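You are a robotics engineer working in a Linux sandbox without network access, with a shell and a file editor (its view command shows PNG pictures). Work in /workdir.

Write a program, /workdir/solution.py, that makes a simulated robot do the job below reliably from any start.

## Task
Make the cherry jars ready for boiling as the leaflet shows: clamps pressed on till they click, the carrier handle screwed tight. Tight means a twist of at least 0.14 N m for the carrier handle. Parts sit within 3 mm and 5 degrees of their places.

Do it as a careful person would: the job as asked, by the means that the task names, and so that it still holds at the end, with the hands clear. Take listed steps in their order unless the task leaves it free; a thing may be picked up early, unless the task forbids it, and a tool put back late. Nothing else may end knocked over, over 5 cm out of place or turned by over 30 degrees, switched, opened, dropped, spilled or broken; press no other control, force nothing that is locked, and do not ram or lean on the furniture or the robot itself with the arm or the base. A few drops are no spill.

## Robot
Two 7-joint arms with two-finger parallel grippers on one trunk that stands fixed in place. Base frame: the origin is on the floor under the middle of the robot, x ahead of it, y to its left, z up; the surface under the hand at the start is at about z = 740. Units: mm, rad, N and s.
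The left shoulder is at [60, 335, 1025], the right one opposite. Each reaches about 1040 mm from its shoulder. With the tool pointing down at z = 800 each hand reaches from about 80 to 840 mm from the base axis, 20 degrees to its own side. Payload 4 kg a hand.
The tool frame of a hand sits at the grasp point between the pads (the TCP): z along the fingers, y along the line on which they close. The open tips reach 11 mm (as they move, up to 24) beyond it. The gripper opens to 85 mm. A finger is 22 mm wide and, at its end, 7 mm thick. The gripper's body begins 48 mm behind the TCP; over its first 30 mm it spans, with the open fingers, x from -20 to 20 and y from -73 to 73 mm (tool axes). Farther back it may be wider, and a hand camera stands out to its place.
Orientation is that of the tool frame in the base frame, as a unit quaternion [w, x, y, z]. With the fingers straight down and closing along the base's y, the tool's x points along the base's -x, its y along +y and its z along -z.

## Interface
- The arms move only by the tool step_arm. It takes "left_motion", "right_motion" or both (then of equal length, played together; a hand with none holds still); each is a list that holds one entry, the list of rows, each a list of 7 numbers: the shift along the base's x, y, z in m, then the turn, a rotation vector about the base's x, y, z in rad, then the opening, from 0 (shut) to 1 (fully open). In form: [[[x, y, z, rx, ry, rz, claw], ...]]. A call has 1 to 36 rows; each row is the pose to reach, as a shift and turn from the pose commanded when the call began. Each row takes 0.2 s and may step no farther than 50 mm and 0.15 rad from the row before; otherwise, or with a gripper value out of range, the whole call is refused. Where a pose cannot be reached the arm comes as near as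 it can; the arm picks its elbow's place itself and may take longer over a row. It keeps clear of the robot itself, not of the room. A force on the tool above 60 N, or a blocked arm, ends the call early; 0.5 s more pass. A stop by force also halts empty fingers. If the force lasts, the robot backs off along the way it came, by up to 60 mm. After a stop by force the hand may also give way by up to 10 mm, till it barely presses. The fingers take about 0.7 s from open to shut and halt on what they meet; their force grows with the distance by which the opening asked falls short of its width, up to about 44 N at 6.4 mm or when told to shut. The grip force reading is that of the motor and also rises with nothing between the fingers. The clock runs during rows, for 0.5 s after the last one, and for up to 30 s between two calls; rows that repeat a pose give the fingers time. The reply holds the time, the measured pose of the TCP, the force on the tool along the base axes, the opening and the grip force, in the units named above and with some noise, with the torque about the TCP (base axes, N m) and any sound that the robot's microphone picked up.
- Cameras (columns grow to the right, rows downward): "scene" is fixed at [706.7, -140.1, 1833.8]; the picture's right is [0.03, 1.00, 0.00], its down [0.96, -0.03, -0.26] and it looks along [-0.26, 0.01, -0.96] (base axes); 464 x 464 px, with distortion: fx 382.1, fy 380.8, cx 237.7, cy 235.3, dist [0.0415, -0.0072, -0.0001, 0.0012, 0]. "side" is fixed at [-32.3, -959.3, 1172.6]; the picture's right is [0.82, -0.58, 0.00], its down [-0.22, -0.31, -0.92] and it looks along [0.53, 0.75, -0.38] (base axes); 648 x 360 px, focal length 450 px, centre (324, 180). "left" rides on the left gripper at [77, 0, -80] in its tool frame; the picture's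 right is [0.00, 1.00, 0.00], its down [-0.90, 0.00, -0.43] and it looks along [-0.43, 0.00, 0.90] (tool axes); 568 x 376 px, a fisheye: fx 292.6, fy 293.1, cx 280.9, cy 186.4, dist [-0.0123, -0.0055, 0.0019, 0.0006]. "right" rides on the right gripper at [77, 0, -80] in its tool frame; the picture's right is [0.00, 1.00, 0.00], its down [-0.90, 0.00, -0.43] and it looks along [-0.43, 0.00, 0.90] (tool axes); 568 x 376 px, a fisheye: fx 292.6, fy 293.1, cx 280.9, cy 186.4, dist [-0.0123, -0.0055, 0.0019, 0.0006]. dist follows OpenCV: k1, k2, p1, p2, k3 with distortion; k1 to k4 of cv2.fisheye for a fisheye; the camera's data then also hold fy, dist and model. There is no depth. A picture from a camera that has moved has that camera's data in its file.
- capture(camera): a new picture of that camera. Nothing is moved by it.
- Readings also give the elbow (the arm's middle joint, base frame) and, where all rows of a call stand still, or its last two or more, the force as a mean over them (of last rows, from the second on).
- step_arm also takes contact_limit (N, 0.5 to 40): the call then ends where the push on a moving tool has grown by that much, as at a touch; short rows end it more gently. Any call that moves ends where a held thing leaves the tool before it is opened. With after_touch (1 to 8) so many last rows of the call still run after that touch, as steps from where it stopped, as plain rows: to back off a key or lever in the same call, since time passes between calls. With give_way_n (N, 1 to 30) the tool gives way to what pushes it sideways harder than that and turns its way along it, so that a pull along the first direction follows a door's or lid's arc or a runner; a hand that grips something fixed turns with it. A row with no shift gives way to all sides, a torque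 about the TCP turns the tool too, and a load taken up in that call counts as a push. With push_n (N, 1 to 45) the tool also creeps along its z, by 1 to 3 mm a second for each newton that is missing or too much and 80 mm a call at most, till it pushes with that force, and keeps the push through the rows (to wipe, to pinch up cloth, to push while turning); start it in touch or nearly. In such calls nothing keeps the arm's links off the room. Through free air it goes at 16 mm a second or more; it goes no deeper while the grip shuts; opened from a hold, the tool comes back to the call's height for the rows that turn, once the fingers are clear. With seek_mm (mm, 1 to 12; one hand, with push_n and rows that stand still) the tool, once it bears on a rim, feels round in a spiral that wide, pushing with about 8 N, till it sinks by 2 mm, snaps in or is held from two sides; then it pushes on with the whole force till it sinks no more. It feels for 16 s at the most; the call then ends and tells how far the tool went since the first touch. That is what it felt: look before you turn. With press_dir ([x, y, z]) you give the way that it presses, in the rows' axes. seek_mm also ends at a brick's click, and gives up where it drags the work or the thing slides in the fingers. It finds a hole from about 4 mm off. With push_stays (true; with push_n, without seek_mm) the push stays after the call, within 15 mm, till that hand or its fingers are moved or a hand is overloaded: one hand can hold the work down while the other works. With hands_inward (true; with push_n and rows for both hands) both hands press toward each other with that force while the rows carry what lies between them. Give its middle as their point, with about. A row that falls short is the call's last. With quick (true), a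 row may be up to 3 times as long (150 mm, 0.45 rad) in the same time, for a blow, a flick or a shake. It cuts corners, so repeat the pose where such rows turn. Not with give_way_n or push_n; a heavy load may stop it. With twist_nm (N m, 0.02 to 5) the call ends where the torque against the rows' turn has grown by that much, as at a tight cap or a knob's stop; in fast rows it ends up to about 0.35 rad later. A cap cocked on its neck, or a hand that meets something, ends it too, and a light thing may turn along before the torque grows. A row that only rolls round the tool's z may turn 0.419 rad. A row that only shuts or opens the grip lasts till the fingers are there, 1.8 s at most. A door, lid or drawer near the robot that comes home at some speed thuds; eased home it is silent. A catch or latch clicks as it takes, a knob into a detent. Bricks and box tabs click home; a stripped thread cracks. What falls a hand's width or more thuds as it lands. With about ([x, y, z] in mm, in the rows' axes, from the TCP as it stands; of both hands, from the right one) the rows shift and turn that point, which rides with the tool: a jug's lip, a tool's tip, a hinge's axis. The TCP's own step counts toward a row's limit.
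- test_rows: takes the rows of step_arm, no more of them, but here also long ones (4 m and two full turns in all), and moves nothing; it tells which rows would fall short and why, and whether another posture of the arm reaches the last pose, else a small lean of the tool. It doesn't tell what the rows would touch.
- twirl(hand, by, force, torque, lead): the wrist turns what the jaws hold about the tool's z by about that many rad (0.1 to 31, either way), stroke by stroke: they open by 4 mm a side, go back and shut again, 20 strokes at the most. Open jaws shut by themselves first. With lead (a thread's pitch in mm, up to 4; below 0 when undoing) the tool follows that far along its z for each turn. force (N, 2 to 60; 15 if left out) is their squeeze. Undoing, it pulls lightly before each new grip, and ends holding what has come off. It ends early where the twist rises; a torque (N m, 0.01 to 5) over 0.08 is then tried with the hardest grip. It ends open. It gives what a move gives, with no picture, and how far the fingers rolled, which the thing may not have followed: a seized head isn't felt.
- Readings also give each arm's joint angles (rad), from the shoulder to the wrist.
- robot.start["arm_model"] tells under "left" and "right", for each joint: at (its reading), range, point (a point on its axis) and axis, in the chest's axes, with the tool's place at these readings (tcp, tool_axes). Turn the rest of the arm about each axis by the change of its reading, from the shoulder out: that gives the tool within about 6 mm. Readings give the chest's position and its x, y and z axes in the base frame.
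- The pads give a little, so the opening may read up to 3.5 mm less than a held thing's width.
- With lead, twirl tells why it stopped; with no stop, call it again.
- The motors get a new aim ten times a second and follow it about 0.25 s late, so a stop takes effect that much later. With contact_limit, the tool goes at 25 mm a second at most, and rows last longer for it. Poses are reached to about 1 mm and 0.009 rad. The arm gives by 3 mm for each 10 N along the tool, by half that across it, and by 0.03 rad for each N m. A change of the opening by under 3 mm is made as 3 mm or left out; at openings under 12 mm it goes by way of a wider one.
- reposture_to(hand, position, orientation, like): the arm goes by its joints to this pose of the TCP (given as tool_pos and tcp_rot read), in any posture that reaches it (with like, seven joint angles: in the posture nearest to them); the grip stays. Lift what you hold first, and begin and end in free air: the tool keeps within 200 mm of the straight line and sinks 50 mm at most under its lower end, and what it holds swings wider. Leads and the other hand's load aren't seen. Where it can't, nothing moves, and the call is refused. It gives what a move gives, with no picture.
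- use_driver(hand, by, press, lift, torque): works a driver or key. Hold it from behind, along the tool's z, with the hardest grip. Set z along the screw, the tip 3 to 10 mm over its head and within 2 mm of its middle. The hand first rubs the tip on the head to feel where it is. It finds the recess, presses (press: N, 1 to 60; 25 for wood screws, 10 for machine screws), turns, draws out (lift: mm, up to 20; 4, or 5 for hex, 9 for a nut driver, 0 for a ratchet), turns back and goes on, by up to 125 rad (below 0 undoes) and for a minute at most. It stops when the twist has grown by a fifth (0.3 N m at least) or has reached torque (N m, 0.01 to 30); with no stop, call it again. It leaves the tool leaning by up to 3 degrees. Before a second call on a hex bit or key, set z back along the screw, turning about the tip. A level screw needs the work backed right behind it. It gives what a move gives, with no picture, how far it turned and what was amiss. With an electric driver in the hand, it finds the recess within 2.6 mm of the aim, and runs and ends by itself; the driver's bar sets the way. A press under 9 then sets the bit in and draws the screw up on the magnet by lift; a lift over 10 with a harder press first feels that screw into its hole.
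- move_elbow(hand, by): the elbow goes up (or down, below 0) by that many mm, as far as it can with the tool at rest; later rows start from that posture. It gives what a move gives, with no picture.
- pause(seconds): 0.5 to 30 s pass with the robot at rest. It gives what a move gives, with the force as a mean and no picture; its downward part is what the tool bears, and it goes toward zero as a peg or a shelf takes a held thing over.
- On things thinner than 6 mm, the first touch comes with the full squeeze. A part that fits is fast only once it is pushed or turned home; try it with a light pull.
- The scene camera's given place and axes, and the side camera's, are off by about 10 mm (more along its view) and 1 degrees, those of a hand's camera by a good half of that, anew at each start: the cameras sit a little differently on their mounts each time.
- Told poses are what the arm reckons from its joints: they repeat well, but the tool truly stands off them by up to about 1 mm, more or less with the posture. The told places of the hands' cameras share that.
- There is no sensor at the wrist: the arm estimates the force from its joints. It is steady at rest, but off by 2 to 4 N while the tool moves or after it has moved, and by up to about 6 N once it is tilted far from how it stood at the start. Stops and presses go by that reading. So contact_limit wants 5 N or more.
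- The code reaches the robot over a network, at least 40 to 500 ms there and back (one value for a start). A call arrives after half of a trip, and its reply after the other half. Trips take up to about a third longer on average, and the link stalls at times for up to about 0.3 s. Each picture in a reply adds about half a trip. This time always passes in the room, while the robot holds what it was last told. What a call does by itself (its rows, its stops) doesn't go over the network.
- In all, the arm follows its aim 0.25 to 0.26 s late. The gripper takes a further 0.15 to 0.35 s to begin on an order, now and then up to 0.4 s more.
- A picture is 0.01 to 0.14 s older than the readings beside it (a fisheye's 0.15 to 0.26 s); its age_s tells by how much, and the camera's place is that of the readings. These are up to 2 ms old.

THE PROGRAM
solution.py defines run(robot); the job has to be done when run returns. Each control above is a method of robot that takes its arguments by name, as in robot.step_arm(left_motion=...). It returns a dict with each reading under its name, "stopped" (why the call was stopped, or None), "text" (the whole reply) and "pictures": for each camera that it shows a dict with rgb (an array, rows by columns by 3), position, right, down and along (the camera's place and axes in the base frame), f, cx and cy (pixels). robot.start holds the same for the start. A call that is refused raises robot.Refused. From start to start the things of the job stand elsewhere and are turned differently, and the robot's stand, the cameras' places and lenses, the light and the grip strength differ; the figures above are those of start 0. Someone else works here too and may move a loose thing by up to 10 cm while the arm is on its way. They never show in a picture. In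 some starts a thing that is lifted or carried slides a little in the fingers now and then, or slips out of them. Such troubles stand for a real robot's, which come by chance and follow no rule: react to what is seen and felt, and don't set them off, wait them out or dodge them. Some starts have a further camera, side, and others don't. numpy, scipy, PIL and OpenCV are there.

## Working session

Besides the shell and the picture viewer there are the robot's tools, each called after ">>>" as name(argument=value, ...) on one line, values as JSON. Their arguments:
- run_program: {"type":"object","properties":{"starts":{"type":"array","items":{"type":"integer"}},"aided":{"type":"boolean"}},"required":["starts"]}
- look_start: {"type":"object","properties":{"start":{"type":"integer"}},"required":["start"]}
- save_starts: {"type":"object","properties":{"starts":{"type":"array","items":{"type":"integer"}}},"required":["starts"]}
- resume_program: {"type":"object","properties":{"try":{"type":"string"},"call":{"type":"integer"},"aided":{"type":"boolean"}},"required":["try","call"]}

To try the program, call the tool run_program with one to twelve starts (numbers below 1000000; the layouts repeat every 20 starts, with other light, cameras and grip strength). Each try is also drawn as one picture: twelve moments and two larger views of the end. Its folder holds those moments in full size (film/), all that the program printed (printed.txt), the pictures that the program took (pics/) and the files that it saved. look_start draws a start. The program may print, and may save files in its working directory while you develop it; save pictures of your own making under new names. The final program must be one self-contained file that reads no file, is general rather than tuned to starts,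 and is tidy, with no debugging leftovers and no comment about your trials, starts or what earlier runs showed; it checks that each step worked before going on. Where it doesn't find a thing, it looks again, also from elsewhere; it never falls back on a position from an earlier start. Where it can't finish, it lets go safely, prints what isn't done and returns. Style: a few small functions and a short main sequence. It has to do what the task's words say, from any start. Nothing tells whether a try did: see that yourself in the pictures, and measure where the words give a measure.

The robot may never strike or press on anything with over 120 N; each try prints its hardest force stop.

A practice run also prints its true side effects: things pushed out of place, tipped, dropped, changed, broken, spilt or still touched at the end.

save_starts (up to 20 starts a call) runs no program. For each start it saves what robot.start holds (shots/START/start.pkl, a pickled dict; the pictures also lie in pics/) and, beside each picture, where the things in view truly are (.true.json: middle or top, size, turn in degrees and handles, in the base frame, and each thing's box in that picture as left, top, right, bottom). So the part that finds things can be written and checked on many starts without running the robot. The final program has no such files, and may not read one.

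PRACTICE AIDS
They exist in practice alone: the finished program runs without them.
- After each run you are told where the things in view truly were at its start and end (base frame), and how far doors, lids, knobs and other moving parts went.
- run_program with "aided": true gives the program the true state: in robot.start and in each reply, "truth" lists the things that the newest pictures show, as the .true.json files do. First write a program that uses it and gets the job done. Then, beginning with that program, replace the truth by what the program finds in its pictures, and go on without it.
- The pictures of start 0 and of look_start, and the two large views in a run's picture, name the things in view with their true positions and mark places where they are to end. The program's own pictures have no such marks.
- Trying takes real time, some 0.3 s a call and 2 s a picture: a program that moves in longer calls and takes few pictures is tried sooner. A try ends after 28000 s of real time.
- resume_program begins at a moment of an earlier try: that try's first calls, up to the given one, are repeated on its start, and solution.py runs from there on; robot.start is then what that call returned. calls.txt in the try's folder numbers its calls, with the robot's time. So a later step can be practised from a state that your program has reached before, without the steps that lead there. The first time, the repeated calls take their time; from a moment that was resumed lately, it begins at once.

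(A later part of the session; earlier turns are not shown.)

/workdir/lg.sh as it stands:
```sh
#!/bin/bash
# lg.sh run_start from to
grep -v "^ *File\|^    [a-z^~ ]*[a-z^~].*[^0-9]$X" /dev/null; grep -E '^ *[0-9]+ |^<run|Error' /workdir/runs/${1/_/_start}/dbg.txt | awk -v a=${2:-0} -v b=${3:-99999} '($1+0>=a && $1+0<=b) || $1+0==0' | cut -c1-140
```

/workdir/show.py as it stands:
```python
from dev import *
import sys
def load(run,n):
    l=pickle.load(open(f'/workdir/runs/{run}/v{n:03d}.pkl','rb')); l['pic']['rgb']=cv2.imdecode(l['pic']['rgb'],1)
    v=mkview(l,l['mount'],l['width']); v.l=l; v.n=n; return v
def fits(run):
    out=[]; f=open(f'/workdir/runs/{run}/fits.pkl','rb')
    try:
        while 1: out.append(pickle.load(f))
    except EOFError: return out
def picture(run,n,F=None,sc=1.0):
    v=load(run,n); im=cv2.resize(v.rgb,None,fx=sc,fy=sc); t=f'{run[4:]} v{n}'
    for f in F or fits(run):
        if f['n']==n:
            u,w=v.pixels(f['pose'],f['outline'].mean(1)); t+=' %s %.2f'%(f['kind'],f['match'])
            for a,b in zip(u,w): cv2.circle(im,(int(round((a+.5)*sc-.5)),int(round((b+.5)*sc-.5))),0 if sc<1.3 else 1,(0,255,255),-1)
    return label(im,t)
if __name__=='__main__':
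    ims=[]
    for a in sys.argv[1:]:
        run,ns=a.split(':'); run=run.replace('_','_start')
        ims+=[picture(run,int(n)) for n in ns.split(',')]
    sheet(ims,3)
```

```bash
cd /workdir; cat src/f_job.py
```

```text
# ----------------------------------------------------------------- the job

LOOKOUTS = {"left": [(440, 190), (590, 160), (500, -60)],
            "right": [(400, -560), (650, -550), (440, -330), (670, -280), (480, -40)]}
FEELERS = [(0, 0, 0), *spots(1.1, 0, 5), *spots(2.3, 0, 7)]


@dataclass
class Load:
    """A part in a hand: how it is held, and where it came from."""
    part: Part
    grasp: np.ndarray
    width: float
    origin: np.ndarray

    def hang(self, tool):
        """How far below the TCP the part reaches at most, with the tool at this pose."""
        pose = tool @ inv(self.grasp)
        return tool[2, 3] - self.part.kind.ends(pose)[:, 2].min() + (10 if upright(pose) else 30)


class Bench:
    """The two arms and what is known of the parts."""

    def __init__(self, robot):
        self.robot, self.parts, self.area = robot, [], REACH
        self.right, self.left = self.arms = Arm(robot, "right"), Arm(robot, "left")

    def the(self, kind):
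        return next(part for part in self.parts if part.kind is kind)

    def nearest(self, kind, pose):
        """The nearest part of this kind that is not yet fitted."""
        return min((p for p in self.parts if p.kind is kind and not p.fitted), key=lambda p: gap(p.pose, pose))

    def without(self, part):
        """All parts but this one and what is fitted to it."""
        return [p for p in self.parts if p is not part and not (p.fitted and part and part.kind is CARRIER)]

    def headroom(self, arm, goal):
        """The height that clears all parts on the hand's way to the goal."""
        way = np.linspace(arm.pose[:2, 3], goal[:2, 3], 20)
        tops = [part.kind.ends(part.pose)[:, 2].max() for part in self.without(arm.load and arm.load.part)
                if norm(way - part.pose[:2, 3], axis=1).min() < 180]
        return max(tops + [TABLE + 40]) + 25

    def go(self, arm, goal, opening=None, hang=30.0):
        """Park the other arm and travel to the goal, so high that what hangs below the hand clears all parts."""
        for other in self.arms:
            if other is not arm and gap(other.pose, other.rest) > 20:
                other.park(self.headroom(other, other.rest) + 50)
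        arm.travel(goal, self.headroom(arm, goal) + hang, opening)

    def view_of(self, arms, part, offset, yaw):
        """Bring one of these hands to where its camera looks down on the part, and take a picture."""
        yaws, leans = (a.ravel() for a in np.meshgrid(np.arange(0, 360, 10), np.arange(-30, 41, 10)))
        tools = shift(*part.pose[:3, 3]) @ pointing(yaws, leans) @ shift(*offset)
        costs = np.array([effort(arm, tools, 70, self.parts) + abs(wrap(yaws - yaw)) / 30 for arm in arms])
        if np.isinf(costs).all():
            raise Lost(f"the {part.kind.name} is out of sight")
        arm = arms[costs.min(1).argmin()]
        self.go(arm, tools[costs.min(0).argmin()], FULL_OPENING, 60)
        return View(arm)

    def survey(self, wanted, known, rests):
        """Look the counter over with both hands until the wanted parts are found, in so many of their rests."""
        finds = []
        for aside, height, least in ((0, 1030, 0.45), (45, 1000, 0.3), (-45, 1000, 0.15)):
            for arm in (self.left, self.right):
                for x, y in LOOKOUTS[arm.side]:
                    lookout = shift(x - abs(aside), y + aside, height) @ pointing(90 * arm.sign, -10)
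                    self.go(arm, lookout, FULL_OPENING, 150)
                    if not arm.aligned:
                        self.align_camera(arm)
                    view = View(arm)
                    finds += [find for kind in set(wanted) for rest in kind.rests[:rests]
                              for find in search([view], kind, rest, view.eye, 330)]
            parts = pick_out(finds, wanted, known, self.area, least)
            if len(parts) == len(wanted):
                return parts
        raise Setback("not all parts can be found")

    def take_stock(self):
        self.parts = self.survey(NEEDED, [], 1)
        self.parts += [Part(RAILS, part.pose) for part in self.parts if part.kind is RING]
        self.parts.append(Part(THERMOMETER, self.the(BLOCK).pose @ shift(-40, 0, 5)))
        places = np.array([part.pose[:2, 3] for part in self.parts])
        self.area = np.array([places.min(0) - [50, 110], np.minimum(places.max(0) + 130, REACH[1])])

    def align_camera(self, arm):
        """Find how the camera sits on its mount from where it sees the fingers."""
        view = View(arm, fingers=True)
        seen, match = fit([(view, FINGERS)], view.tool, [6, 6, 6, 0, 0, 0], view.tool, doubt=0)
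        if match > 0.45:
            arm.mount, arm.aligned = inv(view.told) @ view.tool @ inv(seen) @ view.told, True

    def sight_holes(self, carrier, offset, yaw):
        """A view of the carrier, the holes that are clear in it, and their pixels."""
        view = self.view_of([self.right], carrier, offset, yaw)
        self.look(view, carrier, 5)
        fits = [fit([(view, HOLE)], hole, [1, 1, 0, 0, 0, 0], hole) for hole in carrier.pose @ HOLES]
        holes, matches = map(np.array, zip(*fits))
        return view, HOLES[matches > 0.55, :3, 3], np.array(view.pixels(shift(), holes[matches > 0.55, :3, 3]))

    def calibrate(self):
        """Refine the right camera's mount and the carrier's pose from its holes, seen from all round."""
        arm, carrier = self.right, self.the(CARRIER)
        sights = [self.sight_holes(carrier, offset, yaw) for offset, yaw in
                  (((-10, 100, -150), -60), ((60, 0, -210), -130), ((-10, -100, -150), -220), ((0, 0, -130), -300))]
        mount, pose, lens = arm.mount, carrier.pose, inv(sights[0][0].tool) @ sights[0][0].told

        def misses(change):
            arm.mount = inv(lens) @ nudge(change[:6]) @ lens @ mount
            carrier.pose = pose @ shift(*change[6:8]) @ turn("z", change[8])
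            pixels = [(view.pixels(carrier.pose, holes) - seen).ravel() for view, holes, seen in sights]
            return np.concatenate(pixels + [5 * change[:3]])

        best = least_squares(misses, np.zeros(9), loss="soft_l1", f_scale=0.5).x
        if sum(len(holes) for _, holes, _ in sights) < 20 or np.percentile(abs(misses(best)), 85) > 0.7:
            arm.mount, carrier.pose = mount, pose
            raise Setback("the views of the carrier do not agree")

    def look(self, view, part, leeway=3.0):
        """Bring the part's pose up to date from a view; what is fitted to the carrier goes with it."""
        kind, core = part.kind, part.kind.core(part.pose)
        pose, score = sighting([view], kind, part.pose, leeway)
        if kind is not CARRIER or score < 0.2:
            finds = search([view], kind, shift(*-core[:2], -TABLE) @ part.pose, core, 160)
            for found in pick_out(finds, [kind], self.without(part), self.area):
                alike = kind.alike(found.pose) if upright(found.pose) else found.pose[None]
                elsewhere, better = sighting([view], kind, alike[(alike[:, :3, 0] @ pose[:3, 0]).argmax()], leeway)
                if better > 1.15 * score:
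                    pose, score = elsewhere, better
        if score > kind.least:
            for other in self.parts:
                if kind is CARRIER and other.fitted:
                    other.pose = pose @ inv(part.pose) @ other.pose
            part.pose = pose
        elif kind is not CARRIER:
            raise Lost(f"the {kind.name} is not where it was")

    def inspect(self, part, lead, yaw):
        """Find the part from two places over the lead."""
        first = self.view_of(self.arms, lead, (0, -50, -190), yaw)
        if part.kind is CARRIER:
            return self.look(first, part)
        second = self.view_of([first.arm], lead, (0, 50, -190), yaw)
        part.pose = triangulate([first, second], part.kind, lead.pose[:2, 3], self.without(part), self.area)

    def find_again(self, part, attempt):
        """Look for a part where it was last; failing that, and at every third attempt, all over the counter."""
        if attempt % 3:
            with suppress(Lost):
                return self.inspect(part, part, 90 + 70 * attempt)
        self.inspect(part, self.survey([part.kind], self.without(part), 3)[0], 90 + 70 * attempt)

    def draw_out(self, ring, grasp):
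        """Hook a ring with shut fingers and slide it along its rails till its tab is past their ends."""
        arm = self.right
        self.nearest(RAILS, ring.pose).pose = ring.pose
        hook = shift(z=-4) @ pointing(0, np.degrees(np.arcsin(grasp[0, 2])) / 2) @ shift(z=-tip_reach(0))
        arm.move(ring.pose @ shift(z=20) @ hook, opening=0)
        if not arm.move(ring.pose @ hook, step=5, contact_limit=6):
            arm.move(ring.pose @ shift(26) @ hook, ring.pose @ shift(23) @ hook, step=4)
            ring.pose = ring.pose @ shift(14)
        ring.drawn = True
        arm.lift(30)

    def grip(self, arm, part, grasp, width):
        """Lower the fingers round the part, as far as what it lies on lets them, and shut them."""
        tool = part.pose @ grasp
        arm.failed.append(tool)
        touched = arm.move(tool @ shift(z=-15), tool, step=5, contact_limit=7)
        short = max((inv(arm.pose) @ tool)[2, 3], 0) if touched else 0
        if short > part.kind.slack + 3:
            raise Setback(f"the fingers met something on their way to the {part.kind.name}")
        arm.move(opening=0)
        if abs(arm.width - width) > 4:
            raise Setback(f"the fingers did not close on the {part.kind.name}")
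        arm.failed.pop()
        arm.load = Load(part, grasp @ shift(z=-short), width, part.pose)

    def take(self, arm, part, grasp, width):
        """Grip the part; False if it turns out to lie elsewhere, which calls for a new plan."""
        planned = part.pose
        self.go(arm, shift(z=HOVER) @ part.pose @ grasp, width + SPARE)
        self.look(View(arm), part)
        if gap(part.pose, planned) > 10 or part.pose[:3, 2] @ planned[:3, 2] < 0.97:
            return False
        if part.kind is RING and not part.drawn:
            self.draw_out(part, grasp)
            return False
        planned = part.pose
        arm.move(shift(z=32) @ part.pose @ grasp)
        self.look(View(arm), part, 1.5)
        if gap(part.pose, planned) > 3:
            return False
        self.grip(arm, part, grasp, width)
        return True

    def carry(self, arm, seat):
        """Carry the load to over the seat; returns the tool's pose in the part's frame as seen there, and its match."""
        part, grasp = arm.load.part, arm.load.grasp
        goal = seat.pose @ grasp
        hang = max(arm.load.hang(tool) for tool in (arm.aim, goal))
        rise = max(self.headroom(arm, goal) + hang - goal[2, 3], seat.depth + 20)
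        self.go(arm, shift(z=rise) @ goal, hang=hang)
        view = View(arm)
        guess, sway = view.tool @ inv(grasp), part.kind.sway if upright(arm.load.origin) else 2
        sights = [part.kind.seen_from(view, guess)]
        held, match = fit(sights, guess, [2, 0.7, 3, 0.7, sway, 0.7], view.tool, doubt=0.015)
        return inv(held) @ view.tool, match

    def set_down(self, arm, seat):
        """Carry the load to the seat and lower it in, feeling round if it catches on a rim."""
        part, (grasp, match) = arm.load.part, self.carry(arm, seat)
        if seat.base.kind:
            if match < 0.1:
                raise Setback(f"the {part.kind.name} is not in the hand as it should be")
            arm.move(shift(z=seat.depth + 20) @ seat.pose @ grasp)
            self.look(View(arm), self.the(CARRIER), 1.5)
        for feeler in FEELERS:
            tool = shift(*feeler) @ seat.pose @ grasp
            arm.move(shift(z=seat.depth + 4) @ tool)
            arm.move(shift(z=-seat.depth / 4) @ tool, step=2.5, contact_limit=5)
            if arm.pose[2, 3] - tool[2, 3] < seat.depth / 2:
                part.pose = seat.pose
                return
            arm.move(shift(z=seat.depth + 4) @ tool)
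        raise Setback(f"the {part.kind.name} does not go into its place")

    def release(self, arm):
        width, arm.load = arm.width, None
        arm.move(opening=min(width + SPARE, FULL_OPENING))
        arm.lift(HOVER)

    def let_go(self):
        """Put back what a hand still holds, note where a part left a hand, and get the hands clear."""
        for arm in self.arms:
            load = arm.load
            if load and abs(arm.width - load.width) < 4 and "left the tool" not in arm.stopped:
                with suppress(Setback):
                    self.set_down(arm, Seat(Part(None, load.origin), shift(), 30))
            if load:
                load.part.pose = shift(*(arm.pose @ inv(load.grasp) - load.part.pose)[:2, 3]) @ load.part.pose
            if gap(arm.pose, arm.rest) > 20:
                self.release(arm)

    def bring(self, part, seat):
        """Take the part to its seat, setting it down on the way as needed; ends with it still held."""
        for _ in range(12):
            others = self.without(part)
            arm, grasp, part.pose, pose = next_carry(self.arms, part, seat.pose, stopovers(part.kind, others), others)
            if not self.take(arm, part, *grasp):
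                continue
            if part.kind is HANDLE and gap(part.pose, seat.pose) < 4:
                return
            if gap(pose, seat.pose) < 1:
                return self.set_down(arm, replace(seat, offset=inv(seat.base.pose) @ pose))
            self.set_down(arm, Seat(Part(None, pose), shift(), 20 + part.kind.slack))
            self.release(arm)
        raise Setback(f"the {part.kind.name} did not get to its place")

    def press_home(self, arm):
        """Push the held clamp down until it clicks."""
        clamp = arm.load.part
        arm.sounds.clear()
        arm.lift(-40, step=2.5, contact_limit=36)
        arm.move(arm.pose)
        self.release(arm)
        clamp.clicked = "snap" in "".join(arm.sounds[-1:])
        if not clamp.clicked:
            raise Setback("the clamp did not click")

    def screw_tight(self, arm):
        """Turn the held handle on its stud till it is tight."""
        arm.load = None
        for _ in range(5):
            arm.call(self.robot.twirl, hand=arm.side, by=12, force=25, torque=0.2, lead=1.25)
            if "torque asked" in arm.stopped:
                return self.release(arm)
        raise Setback("the handle did not come tight")

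    def check(self, part, seat):
        """See that the part, now let go, sits in its seat."""
        view, kind = View(self.right), part.kind
        self.look(view, self.the(CARRIER), 1.5)
        spread = [2, 2, 2, 3, 3, 2] if kind is RING else [2, 2, 0, 0, 0, 2 * (kind is CLAMP)]
        part.pose, match = fit([kind.seen_from(view, seat.pose)], seat.pose, spread, seat.pose)
        if match < kind.least or not part.sits_at(seat.pose):
            raise Setback(f"the {kind.name} does not sit in its place")

    def install(self, part, seat):
        """Bring the part to its seat unless it is there, fasten it and check it."""
        fasten = {CLAMP: self.press_home, HANDLE: self.screw_tight}.get(part.kind)
        if part.clicked or part.sits_at(seat.pose) and not fasten:
            self.view_of([self.right], part, (0, 0, -110), 180)
        else:
            self.bring(part, seat)
            (fasten or self.release)(self.right)
        self.check(part, seat)
        part.fitted = True

    def persist(self, part, step, *details):
        """Do a step on a part; after a setback let go, find the part again and begin the step anew."""
        for attempt in range(8):
            try:
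                if attempt:
                    self.let_go()
                    self.find_again(part, attempt)
                return step(*details)
            except Setback as setback:
                print(f"Setback: {setback}.")
        raise Setback(f"nothing helped with the {part.kind.name}")


def assembly(carrier, jars):
    """The leaflet's steps, as (kind, seat); jars are the jars in the three cups."""
    for angle in (90, 210, 330):
        yield JAR, Seat(carrier, turn("z", angle) @ shift(64, 0, 10) @ turn("z", -angle), 25)
    for jar, tab in zip(jars, (90, -90, -90)):
        yield RING, Seat(jar, shift(z=76) @ turn("z", tab), 7)
    for jar in jars:
        yield LID, Seat(jar, shift(z=78), 6)
    for jar in jars:
        yield CLAMP, Seat(jar, shift(z=68), 22)
    yield HANDLE, Seat(carrier, shift(z=14), 17)
    yield THERMOMETER, Seat(carrier, shift(z=90), 52)


def handiest_turn(arm, carrier):
    """Of the carrier's three like turns, the one in which the hand reaches all seats most easily."""
    def cost(pose):
        base, jars, total = Part(CARRIER, pose), [], 0
        for kind, seat in assembly(base, jars):
            total += min(finishing(arm, kind, seat.pose, [])[0].min(), 100)
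            if kind is JAR:
                jars.append(Part(JAR, seat.pose))
        return total

    return min(CARRIER.alike(carrier.pose), key=cost)


def do_job(bench):
    bench.take_stock()
    carrier, jars = bench.the(CARRIER), []
    bench.persist(carrier, bench.calibrate)
    carrier.pose = handiest_turn(bench.right, carrier)
    for kind, seat in assembly(carrier, jars):
        part = bench.nearest(kind, seat.pose)
        bench.persist(part, bench.install, part, seat)
        if kind is JAR:
            jars.append(part)
    bench.right.lift(40)


def run(robot):
    bench = Bench(robot)
    try:
        do_job(bench)
        print("The jars are ready for boiling.")
    except Setback as setback:
        with suppress(Setback):
            bench.let_go()
        left = [part.kind.name for part in bench.parts if part.kind.grasps and not part.fitted]
        print(f"Given up: {setback}. Not in place: {', '.join(left) or 'everything'}.")
```

```bash
cd /workdir; for s in 3 5 0; do echo "== $s"; grep -E "DROP|SETBACK| tri " runs/030_start$s/dbg.txt | cut -c1-220; cat runs/030_start$s/printed.txt | tail -5; done
```

```text
== 3
 141 DROP jar (508.6 73.4 868.0 y119 t0)
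 141 SETBACK forced drop
 149   v27,28 tri jar (499.3 99.6 767.0 y103 t88) m0.54
 293 DROP ring (434.0 -454.5 868.0 y155 t0)
 293 SETBACK forced drop
 301   v46,47 tri ring (459.5 -375.0 750.0 y141 t0) m0.78
 373 DROP lid (447.2 -92.4 836.0 y102 t0)
 373 SETBACK forced drop
 381   v61,62 tri lid (378.2 -106.2 740.0 y0 t0) m0.61
 493 DROP clamp (300.1 -306.9 897.3 y95 t84)
 493 SETBACK forced drop
 511   v80,81 tri clamp (291.4 -188.6 777.0 y72 t180) m0.52
 511 SETBACK there is no way to take the clamp to its place
 550   v82,83 tri clamp (291.7 -188.1 777.0 y70 t180) m0.50
 550 SETBACK there is no way to take the clamp to its place
 627   v92,93 tri clamp (285.8 -189.8 777.0 y81 t180) m0.30
 627 SETBACK there is no way to take the clamp to its place
 664   v94,95 tri clamp (288.3 -188.7 777.0 y68 t180) m0.42
 664 SETBACK there is no way to take the clamp to its place
 664 SETBACK GAVE UP clamp
Given up: GAVE UP clamp. Not in place: clamp, clamp, handle, clamp, thermometer.
== 5
 231 DROP jar (607.8 255.1 868.0 y45 t0)
 231 SETBACK forced drop
 252   v35,36 tri jar (607.9 280.5 767.0 y114 t88) m0.59
 435 DROP ring (364.2 -518.9 886.0 y161 t0)
 435 SETBACK forced drop
 444   v58,59 tri ring (345.0 -512.9 756.7 y160 t22) m0.68
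 612 DROP lid (378.2 -283.3 874.0 y-125 t0)
 612 SETBACK forced drop
 623   v78,79 tri lid (348.5 -284.5 740.0 y0 t0) m0.57
 697 SETBACK the lid does not go into its place
 716   v85,86 tri lid (349.6 -285.3 740.0 y0 t0) m0.60
 788 SETBACK the lid does not go into its place
 859   v100,101 tri lid (349.5 -287.8 740.0 y8 t0) m0.57
 932 SETBACK the lid does not go into its place
 965   v107,108 tri lid (348.5 -288.4 740.0 y0 t0) m0.55
1036 SETBACK the lid does not go into its place
1036 SETBACK GAVE UP lid
Given up: GAVE UP lid. Not in place: lid, lid, clamp, clamp, clamp, handle, thermometer.
== 0
 220 DROP jar (653.5 -104.0 835.9 y87 t0)
 220 SETBACK forced drop
 232   v30,31 tri jar (628.0 -104.6 771.7 y-179 t85) m0.52
 522 DROP ring (394.0 -523.7 886.0 y-143 t0)
 522 SETBACK forced drop
 534   v63,64 tri ring (392.0 -503.6 751.2 y-98 t20) m0.78
 561 SETBACK the right hand was stopped in row 2 (right hand): the held thing left the tool; the commanded pose is now the measured one
 574   v67,68 tri ring (390.7 -501.8 753.3 y-99 t25) m0.76
 660 DROP lid (394.1 56.5 868.0 y105 t0)
 660 SETBACK forced drop
 671   v79,80 tri lid (396.7 31.3 740.0 y12 t0) m0.61
 834 DROP clamp (358.1 -73.6 897.1 y47 t83)
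 834 SETBACK forced drop
 859   v101,102 tri clamp (465.2 51.1 747.0 y-103 t90) m0.40
1199 SETBACK the left hand was stopped in row 4 (left hand): the held thing left the tool; the commanded pose is now the measured one
1222   v130,131 tri clamp (439.5 -109.9 737.0 y21 t26) m0.35
1222 SETBACK there is no way to take the clamp to its place
1243 SETBACK the clamp is not near where it was
1324 SETBACK the clamp is not near where it was
1415   v152,153 tri clamp (277.5 5.8 777.0 y136 t180) m0.54
1618 DROP handle (746.6 -381.4 914.0 y131 t86)
1618 SETBACK forced drop
1629   v167,168 tri handle (762.2 -412.0 748.8 y131 t86) m0.53
1659 SETBACK the right hand was stopped in row 6 (right hand): the held thing left the tool; the commanded pose is now the measured one
1675   v171,172 tri handle (770.1 -432.5 748.8 y128 t86) m0.52
1912 DROP thermometer (555.1 -493.5 917.0 y93 t0)
1912 SETBACK forced drop
1924   v183,184 tri thermometer (547.4 -479.6 749.0 y153 t90) m0.65
The jars are ready for boiling.
```

```bash
cd /workdir; cat debug.py; cat x_drop.py; cat build.sh; ls runs/030_start5 | head -30
```

```text
# ---- DEBUG ----
import pickle as _pk, time as _tm, traceback as _tb, sys as _sys
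cv2.setNumThreads(1)
_D = dict(n=0, t=0, truth=None, last=shift(), log=open('dbg.txt', 'w'), q=open('joints.txt', 'w'))
def _say(*a):
    print('%4.0f' % _D['t'], *a, file=_D['log'], flush=True)
def _f(p): return '(%.1f %.1f %.1f y%.0f t%.0f)' % (*p[:3, 3], heading(p[:3, 0] if abs(p[2, 2]) > .7 else p[:3, 2]), np.degrees(np.arccos(1 - 2 * (p[2, 2] < -.99 and abs(p[2, 3] - 777) < .01) if p[2, 2] < -.99 and abs(p[2, 3] - 777) < .01 else min(abs(p[2, 2]), 1))))
_vi = View.__init__
def _vinit(self, arm, fingers=False):
    _vi(self, arm, fingers); _D['n'] += 1; self.n = _D['n']
    pic = dict(self.lens); pic['rgb'] = cv2.imencode('.png', pic['rgb'])[1]
    _pk.dump(dict(side=arm.side, pic=pic, pose=arm.pose, width=arm.width, mount=arm.mount, t=_D['t'], load=arm.load and arm.load.part.kind.name), open('v%03d.pkl' % self.n, 'wb'))
View.__init__ = _vinit
_vf = fit
def fit(sights, guess, spread, pivot, *a, **k):
    p, m = _vf(sights, guess, spread, pivot, *a, **k)
    fr = _sys._getframe(1); who = fr.f_code.co_name; L = fr.f_locals
    if who == 'locate': who = fr.f_back.f_code.co_name
    if who == 'sighting':
        who = 'look'
        if fr.f_back.f_back.f_locals.get('alike') is not None and gap(p, _D['last']) < 3: return p, m
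        _D['last'] = p
    if who not in ('search', '<listcomp>', 'sight_holes', 'triangulate'):
        kind = L.get('kind') or getattr(L.get('part'), 'kind', None); name = kind.name if kind else '-'
        d = inv(pivot) @ p @ inv(guess) @ pivot
        _say('  v%d' % sights[0][0].n, who, name, _f(p), 'm%.2f' % m, 'd', d[:3, 3].round(1), Rotation.from_matrix(d[:3, :3]).as_rotvec(degrees=True).round(1))
        for v, o in sights: _pk.dump(dict(n=v.n, who=who, kind=name, guess=guess, pose=p, match=m, outline=o), open('fits.pkl', 'ab'))
    return p, m
_tri = triangulate
def triangulate(views, kind, middle, known, area):
    _pk.dump(dict(ns=[v.n for v in views], kind=kind.name, middle=middle, known=[(p.kind.name, p.pose, p.fitted) for p in known]), open('tri.pkl', 'ab'))
    p = _tri(views, kind, middle, known, area); S = [kind.seen_from(v, p) for v in views]
    m = np.mean([v.match(o, p[None]) for v, o in S])
    _say('  v%d,%d' % tuple(v.n for v in views), 'tri', kind.name, _f(p), 'm%.2f' % m)
    for v, o in S: _pk.dump(dict(n=v.n, who='tri', kind=kind.name, guess=p, pose=p, match=m, outline=o), open('fits.pkl', 'ab'))
    return p
_an = Arm.note
def _note(self, reply):
    _an(self, reply); _D['t'] = reply['time']; self.reply = dict(reply, stopped=reply.get('stopped'))
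    print('%4.0f' % _D['t'], self.side, _f(self.pose), np.degrees(reply[self.side + '_joint angles']).round(), 'w%.1f' % self.width, np.round(reply[self.side + '_force']), file=_D['q'], flush=True)
    heard = [l for l in reply['text'].split('\n') if 'heard' in l]
    if reply.get('stopped') or heard: _say('   !', self.side, _f(self.pose), 'w%.1f' % self.width, np.round(reply[self.side + '_force']), str(reply['stopped']).replace('the force on the tool changed by as much as was asked', 'touch').replace('stopped in ', '').split(';')[0][:60], *heard)
Arm.note = _note
_uw = Arm.unwind
def _unwind(self, goal, h): _say('   unwind', self.side, self.joints.round()); _uw(self, goal, h); _say('   unwound', self.joints.round())
Arm.unwind = _unwind
_am = Arm.move
def _move(self, *goals, **k):
    try: return _am(self, *goals, **k)
    finally:
        g = list(self.path(goals[-1:], 1000))[-1] if goals else self.pose
        q = self.joints.round()
        ang = np.degrees(Rotation.from_matrix((inv(g) @ self.pose)[:3, :3]).magnitude())
        if not self.reply['stopped'] and (norm(g[:3, 3] - self.pose[:3, 3]) > 2.5 or ang > 2) and 'contact_limit' not in k or abs(q[4]) > 120 or q[5] < -10 or q[1] < 2:
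            _say('   short', self.side, _f(g), _f(self.pose), 'ang%.0f' % ang, q, np.round(self.posture(g)))
Arm.move = _move
_ps = Setback.__init__
def _sinit(self, *a): _ps(self, *a); _say('SETBACK', *a)
Setback.__init__ = _sinit
def _wrap(name):
    fn = getattr(Bench, name)
    def w(self, *a, **k):
        _say(name, *[x.side if isinstance(x, Arm) else x.kind.name + _f(x.pose) if isinstance(x, Part) else x.name if isinstance(x, Kind) else 'seat' + _f(x.pose) if isinstance(x, Seat) else '' for x in a])
        r = fn(self, *a, **k)
        if name in ('take', 'set_down'): _say('  ->', r, _f(a[0].pose), 'w%.1f' % a[0].width)
        if name == 'survey':
            for p in r: _say('  ', p.kind.name, _f(p.pose))
        return r
    setattr(Bench, name, w)
for _n in ('survey', 'calibrate', 'take', 'set_down', 'install', 'press_home', 'screw_tight', 'draw_out', 'let_go', 'find_again'):
    if hasattr(Bench, _n): _wrap(_n)
_run = run
def run(robot):
    try: _run(robot)
    except Exception as e:
        _say(_tb.format_exc()); print('FAILED', repr(e)[:150])
    _say('cpu', _tm.process_time())

_rng = np.random.default_rng(int(_tm.time() * 1000) % 100000)
_plan = {k: int(_rng.integers(n)) for k, n in ((JAR, 3), (RING, 3), (LID, 3), (CLAMP, 6), (HANDLE, 1), (THERMOMETER, 1))}
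_X = dict(rows=None)
_grip = Bench.grip
def _g(self, arm, part, *a):
    _grip(self, arm, part, *a); _plan[part.kind] -= 1
    _X['rows'] = int(_rng.integers(2, 7)) if _plan[part.kind] == -1 else None
Bench.grip = _g
_play = Arm.play
def _p(self, poses, **o):
    if self.load and _X['rows'] is not None and not o:
        k = _X['rows']
        if k >= len(poses): _X['rows'] -= len(poses)
        else:
            _X['rows'] = None; poses = (list(poses) + 3 * [poses[-1]])[:k + 3]
            rows = [[*motion(self.aim, pose) * ROW_UNITS, 0 if i < k else min(self.width + 14, 85) / 85] for i, pose in enumerate(poses)]
            self.call(self.robot.step_arm, **{self.side + "_motion": [np.array(rows).tolist()]})
            _say('DROP', self.load.part.kind.name, _f(poses[k] @ inv(self.load.grasp))); self.stopped = 'left the tool'
            raise Setback('forced drop')
    return _play(self, poses, **o)
Arm.play = _p
def _persist(self, part, step, *details):
    for attempt in range(5):
        try:
            if attempt:
                self.let_go(); self.find_again(part, attempt)
            return step(*details)
        except Setback as setback: pass
    raise Setback('GAVE UP ' + part.kind.name)
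Bench.persist = _persist
#!/bin/bash
cd /workdir; cat src/[a-f]_*.py > solution.py; [ "$1" = final ] || cat debug.py >> solution.py; python -m py_compile solution.py && wc -l solution.py
calls.txt
dbg.txt
film
film.png
fits.pkl
joints.txt
pics
printed.txt
solution.py
tri.pkl
v001.pkl
v002.pkl
v003.pkl
v004.pkl
v005.pkl
v006.pkl
v007.pkl
v008.pkl
v009.pkl
v010.pkl
v011.pkl
v012.pkl
v013.pkl
v014.pkl
v015.pkl
v016.pkl
v017.pkl
v018.pkl
v019.pkl
v020.pkl
```

```bash
cd /workdir; ./lg.sh 030_5 590 800; python show.py 030_5:78,79,80,81,82,83,84
```

```text
   0 survey   
 590   -> None (454.8 -162.6 850.8 y150 t12) w58.0
 594   v75 look carrier (490.9 -220.9 740.0 y30 t0) m0.64 d [ 0.5 -0.3  0. ] [0. 0. 0.]
 594   v75 check lid (459.1 -164.5 828.0 y30 t0) m0.48 d [0.9 0.6 0. ] [0. 0. 0.]
 594 install lid(322.8 -285.2 740.0 y12 t0) seat(459.6 -276.4 828.0 y30 t0)
 594 take right lid(322.8 -285.2 740.0 y-138 t0)  
 602   v76 look lid (324.2 -287.6 740.0 y-138 t0) m0.66 d [ 1.4 -2.4  0. ] [0. 0. 0.]
 604   v77 look lid (323.9 -287.8 740.0 y-138 t0) m0.65 d [-0.3 -0.2  0. ] [0. 0. 0.]
 610   -> True (327.2 -284.9 762.6 y42 t12) w58.0
 610 set_down right seat(459.6 -276.4 828.0 y-105 t0)
 612 DROP lid (378.2 -283.3 874.0 y-125 t0)
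 612 SETBACK forced drop
 612 let_go
 615 find_again lid(432.7 -278.8 740.0 y-138 t0) 
 623   v78,79 tri lid (348.5 -284.5 740.0 y0 t0) m0.57
 623 install lid(348.5 -284.5 740.0 y0 t0) seat(459.6 -276.4 828.0 y30 t0)
 623 take right lid(348.5 -284.5 740.0 y-120 t0)  
 631   v80 look lid (349.2 -287.3 740.0 y-120 t0) m0.58 d [ 0.7 -2.8  0. ] [0. 0. 0.]
 633   v81 look lid (349.0 -287.9 740.0 y-120 t0) m0.44 d [-0.2 -0.6  0. ] [0. 0. 0.]
 638   -> True (351.1 -284.2 763.0 y60 t12) w58.0
 638 set_down right seat(459.6 -276.4 828.0 y-105 t0)
 642   v82 carry lid (459.5 -274.4 874.4 y-105 t1) m0.42 d [ 2.2 -0.3 -0.7] [-0.2 -0.   0.2]
 645   v83 look carrier (489.5 -220.4 740.0 y30 t0) m0.53 d [-1.4  0.4  0. ] [ 0.  0. -0.]
 648    ! right (459.7 -274.0 855.9 y75 t12) w58.0 [-0.  0.  3.] row 5 (right hand): touch
 652    ! right (459.0 -273.7 855.9 y75 t12) w58.0 [0. 0. 3.] row 4 (right hand): touch
 656    ! right (457.9 -274.2 856.2 y75 t12) w58.0 [-1. -1.  3.] row 4 (right hand): touch
 660    ! right (457.6 -275.0 856.0 y75 t12) w58.0 [0. 0. 2.] row 4 (right hand): touch
 664    ! right (459.8 -275.9 856.0 y75 t12) w58.0 [-0. -1.  1.] row 4 (right hand): touch
 668    ! right (459.6 -274.4 856.0 y75 t12) w58.0 [0. 0. 3.] row 4 (right hand): touch
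 672    ! right (460.8 -272.6 856.0 y75 t12) w58.0 [-0. -0.  2.] row 4 (right hand): touch
 676    ! right (458.1 -272.6 856.1 y75 t12) w58.0 [-1. -0.  2.] row 4 (right hand): touch
 680    ! right (456.7 -273.5 856.1 y75 t12) w58.0 [-1.  1.  2.] row 4 (right hand): touch
 684    ! right (457.3 -275.3 856.1 y76 t12) w58.0 [1. 1. 2.] row 4 (right hand): touch
 688    ! right (458.1 -276.4 855.8 y75 t12) w58.0 [-1.  0.  3.] row 4 (right hand): touch
 692    ! right (460.2 -277.0 856.0 y75 t12) w58.0 [ 0. -0.  1.] row 4 (right hand): touch
 696    ! right (461.3 -273.9 855.9 y75 t12) w58.0 [-1. -1.  3.] row 4 (right hand): touch
 697 SETBACK the lid does not go into its place
 697 let_go
 697 set_down right seat(349.0 -287.9 740.0 y-120 t0)
 700   v84 carry lid (348.0 -289.4 869.5 y-120 t0) m0.47 d [-0.8 -0.2  4.8] [ 0.   0.1 -0.1]
 707    ! right (351.5 -282.8 763.1 y60 t12) w58.0 [-2. -1.  3.] row 18 (right hand): touch
 707   -> None (351.5 -282.8 763.1 y60 t12) w58.0
 710 find_again lid(349.4 -286.3 740.0 y-120 t0) 
 716   v85,86 tri lid (349.6 -285.3 740.0 y0 t0) m0.60
 716 install lid(349.6 -285.3 740.0 y0 t0) seat(458.2 -276.0 828.0 y30 t0)
 716 take right lid(349.6 -285.3 740.0 y-120 t0)  
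 722   v87 look lid (350.3 -286.0 740.0 y-120 t0) m0.53 d [ 0.7 -0.7  0. ] [0. 0. 0.]
 724   v88 look lid (349.2 -285.9 740.0 y-120 t0) m0.44 d [-1.1  0.1  0. ] [0. 0. 0.]
 730   -> True (352.1 -282.1 762.7 y60 t12) w58.0
 730 set_down right seat(458.2 -276.0 828.0 y-105 t0)
 734   v89 carry lid (457.5 -274.0 874.6 y-105 t0) m0.46 d [ 1.6  0.  -1.2] [ 0.   0.  -0.2]
 736   v90 look carrier (489.7 -220.3 740.0 y30 t0) m0.52 d [0.2 0.1 0. ] [0.  0.  0.1]
 739    ! right (459.1 -274.0 855.9 y75 t12) w58.0 [0. 0. 2.] row 4 (right hand): touch
 743    ! right (459.0 -273.1 855.6 y75 t12) w58.0 [-2. -0.  3.] row 4 (right hand): touch
 747    ! right (457.6 -273.1 855.8 y75 t13) w58.0 [1. 0. 2.] row 4 (right hand): touch
 751    ! right (458.6 -274.2 855.5 y75 t12) w58.0 [0. 0. 3.] row 4 (right hand): touch
 755    ! right (459.4 -274.8 855.8 y75 t12) w58.0 [-0. -1.  2.] row 5 (right hand): touch
 759    ! right (459.9 -274.1 855.7 y75 t12) w58.0 [-0. -1.  1.] row 4 (right hand): touch
 763    ! right (460.3 -271.9 855.8 y75 t12) w58.0 [ 0. -1.  0.] row 4 (right hand): touch
 767    ! right (458.8 -271.7 855.8 y75 t12) w58.0 [ 1. -1.  2.] row 4 (right hand): touch
 771    ! right (456.9 -272.8 855.7 y76 t12) w58.0 [-1. -0.  2.] row 4 (right hand): touch
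 775    ! right (457.1 -275.0 855.6 y75 t12) w58.0 [-0. -1.  2.] row 4 (right hand): touch
 779    ! right (458.7 -276.2 855.7 y75 t12) w58.0 [-2. -0.  3.] row 4 (right hand): touch
 783    ! right (460.3 -276.0 856.0 y75 t12) w58.0 [-1.  1.  4.] row 4 (right hand): touch
 787    ! right (462.0 -273.4 855.6 y75 t12) w58.0 [-0.  1.  2.] row 5 (right hand): touch
 788 SETBACK the lid does not go into its place
 788 let_go
 788 set_down right seat(349.2 -285.9 740.0 y-120 t0)
 792   v91 carry lid (350.5 -284.0 874.7 y-120 t0) m0.51 d [ 1.8 -0.1 -1.4] [-0.1  0.1  0.3]
 798    ! right (349.9 -284.0 762.7 y60 t12) w58.0 [-1.  1.  3.] row 15 (right hand): touch
 798   -> None (349.9 -284.0 762.7 y60 t12) w58.0
```

View /workdir/v/a.png

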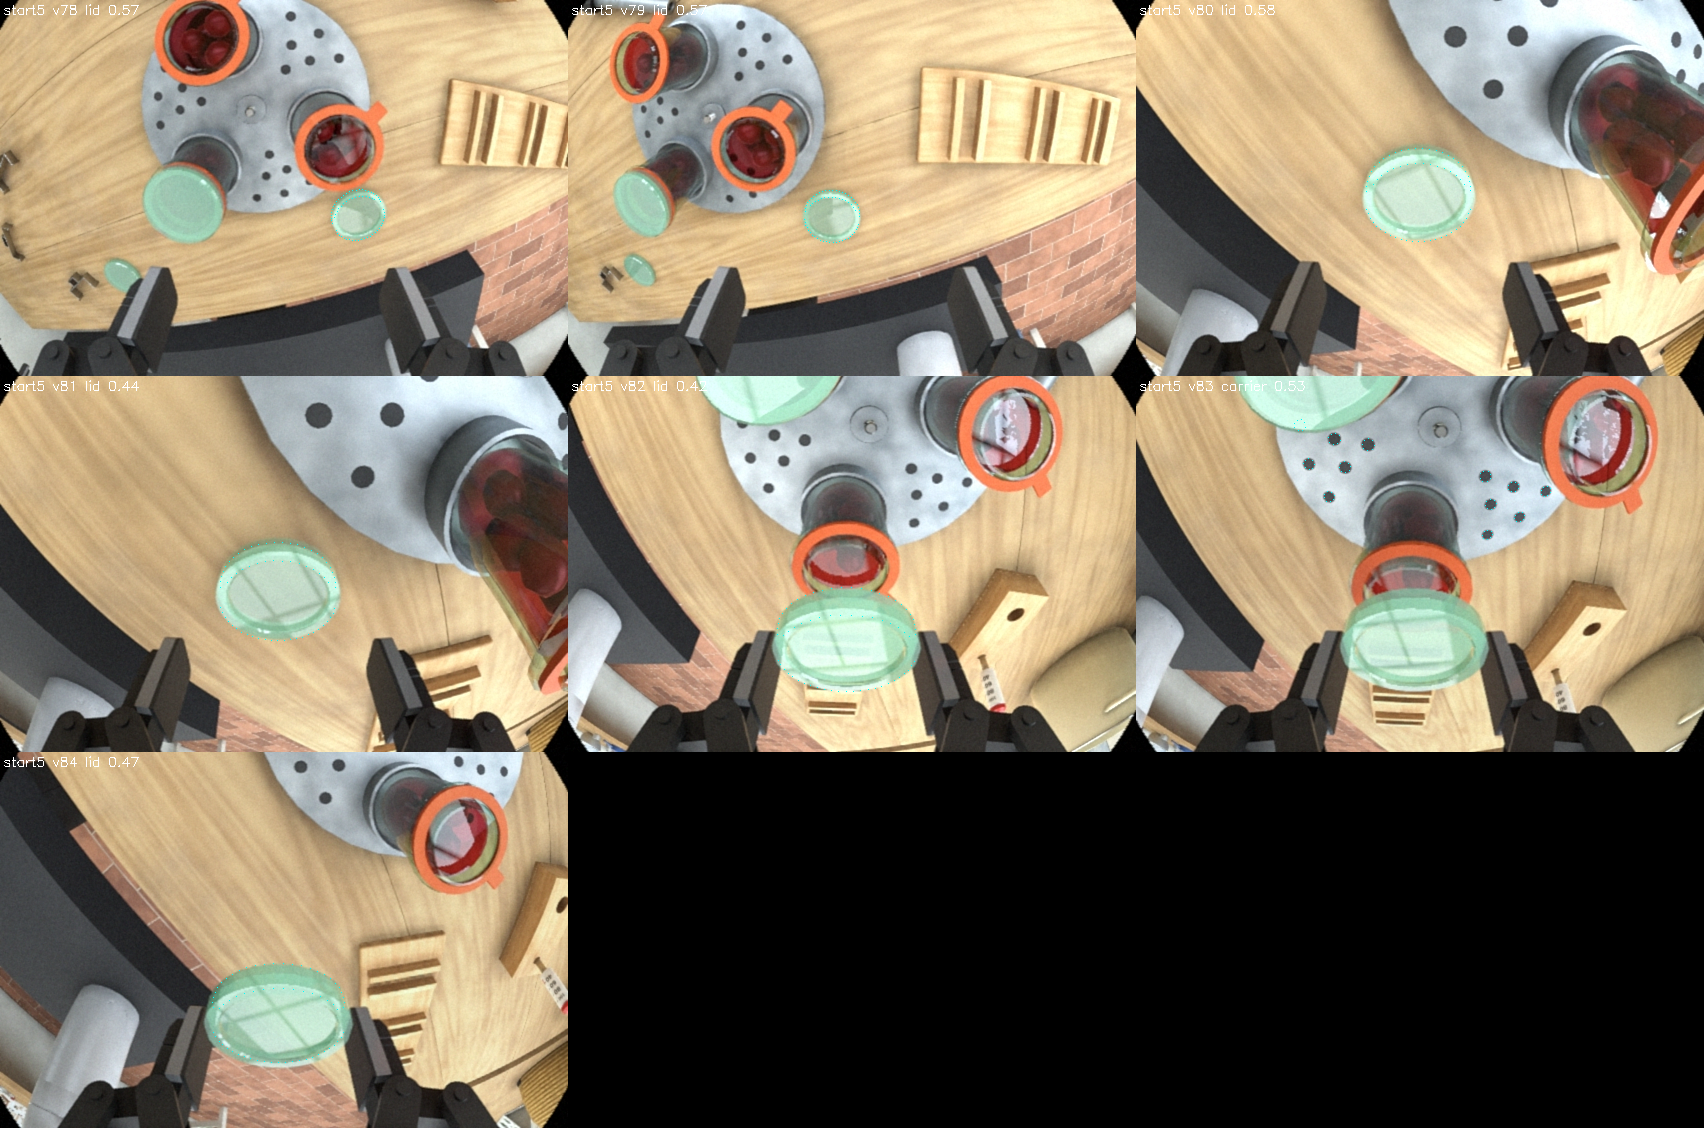

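```bash
cd /workdir; ./build.sh; tail -3 solution.py
```

```text
1285 solution.py
    except Exception as e:
        _say(_tb.format_exc()); print('FAILED', repr(e)[:150])
    _say('cpu', _tm.process_time())
```

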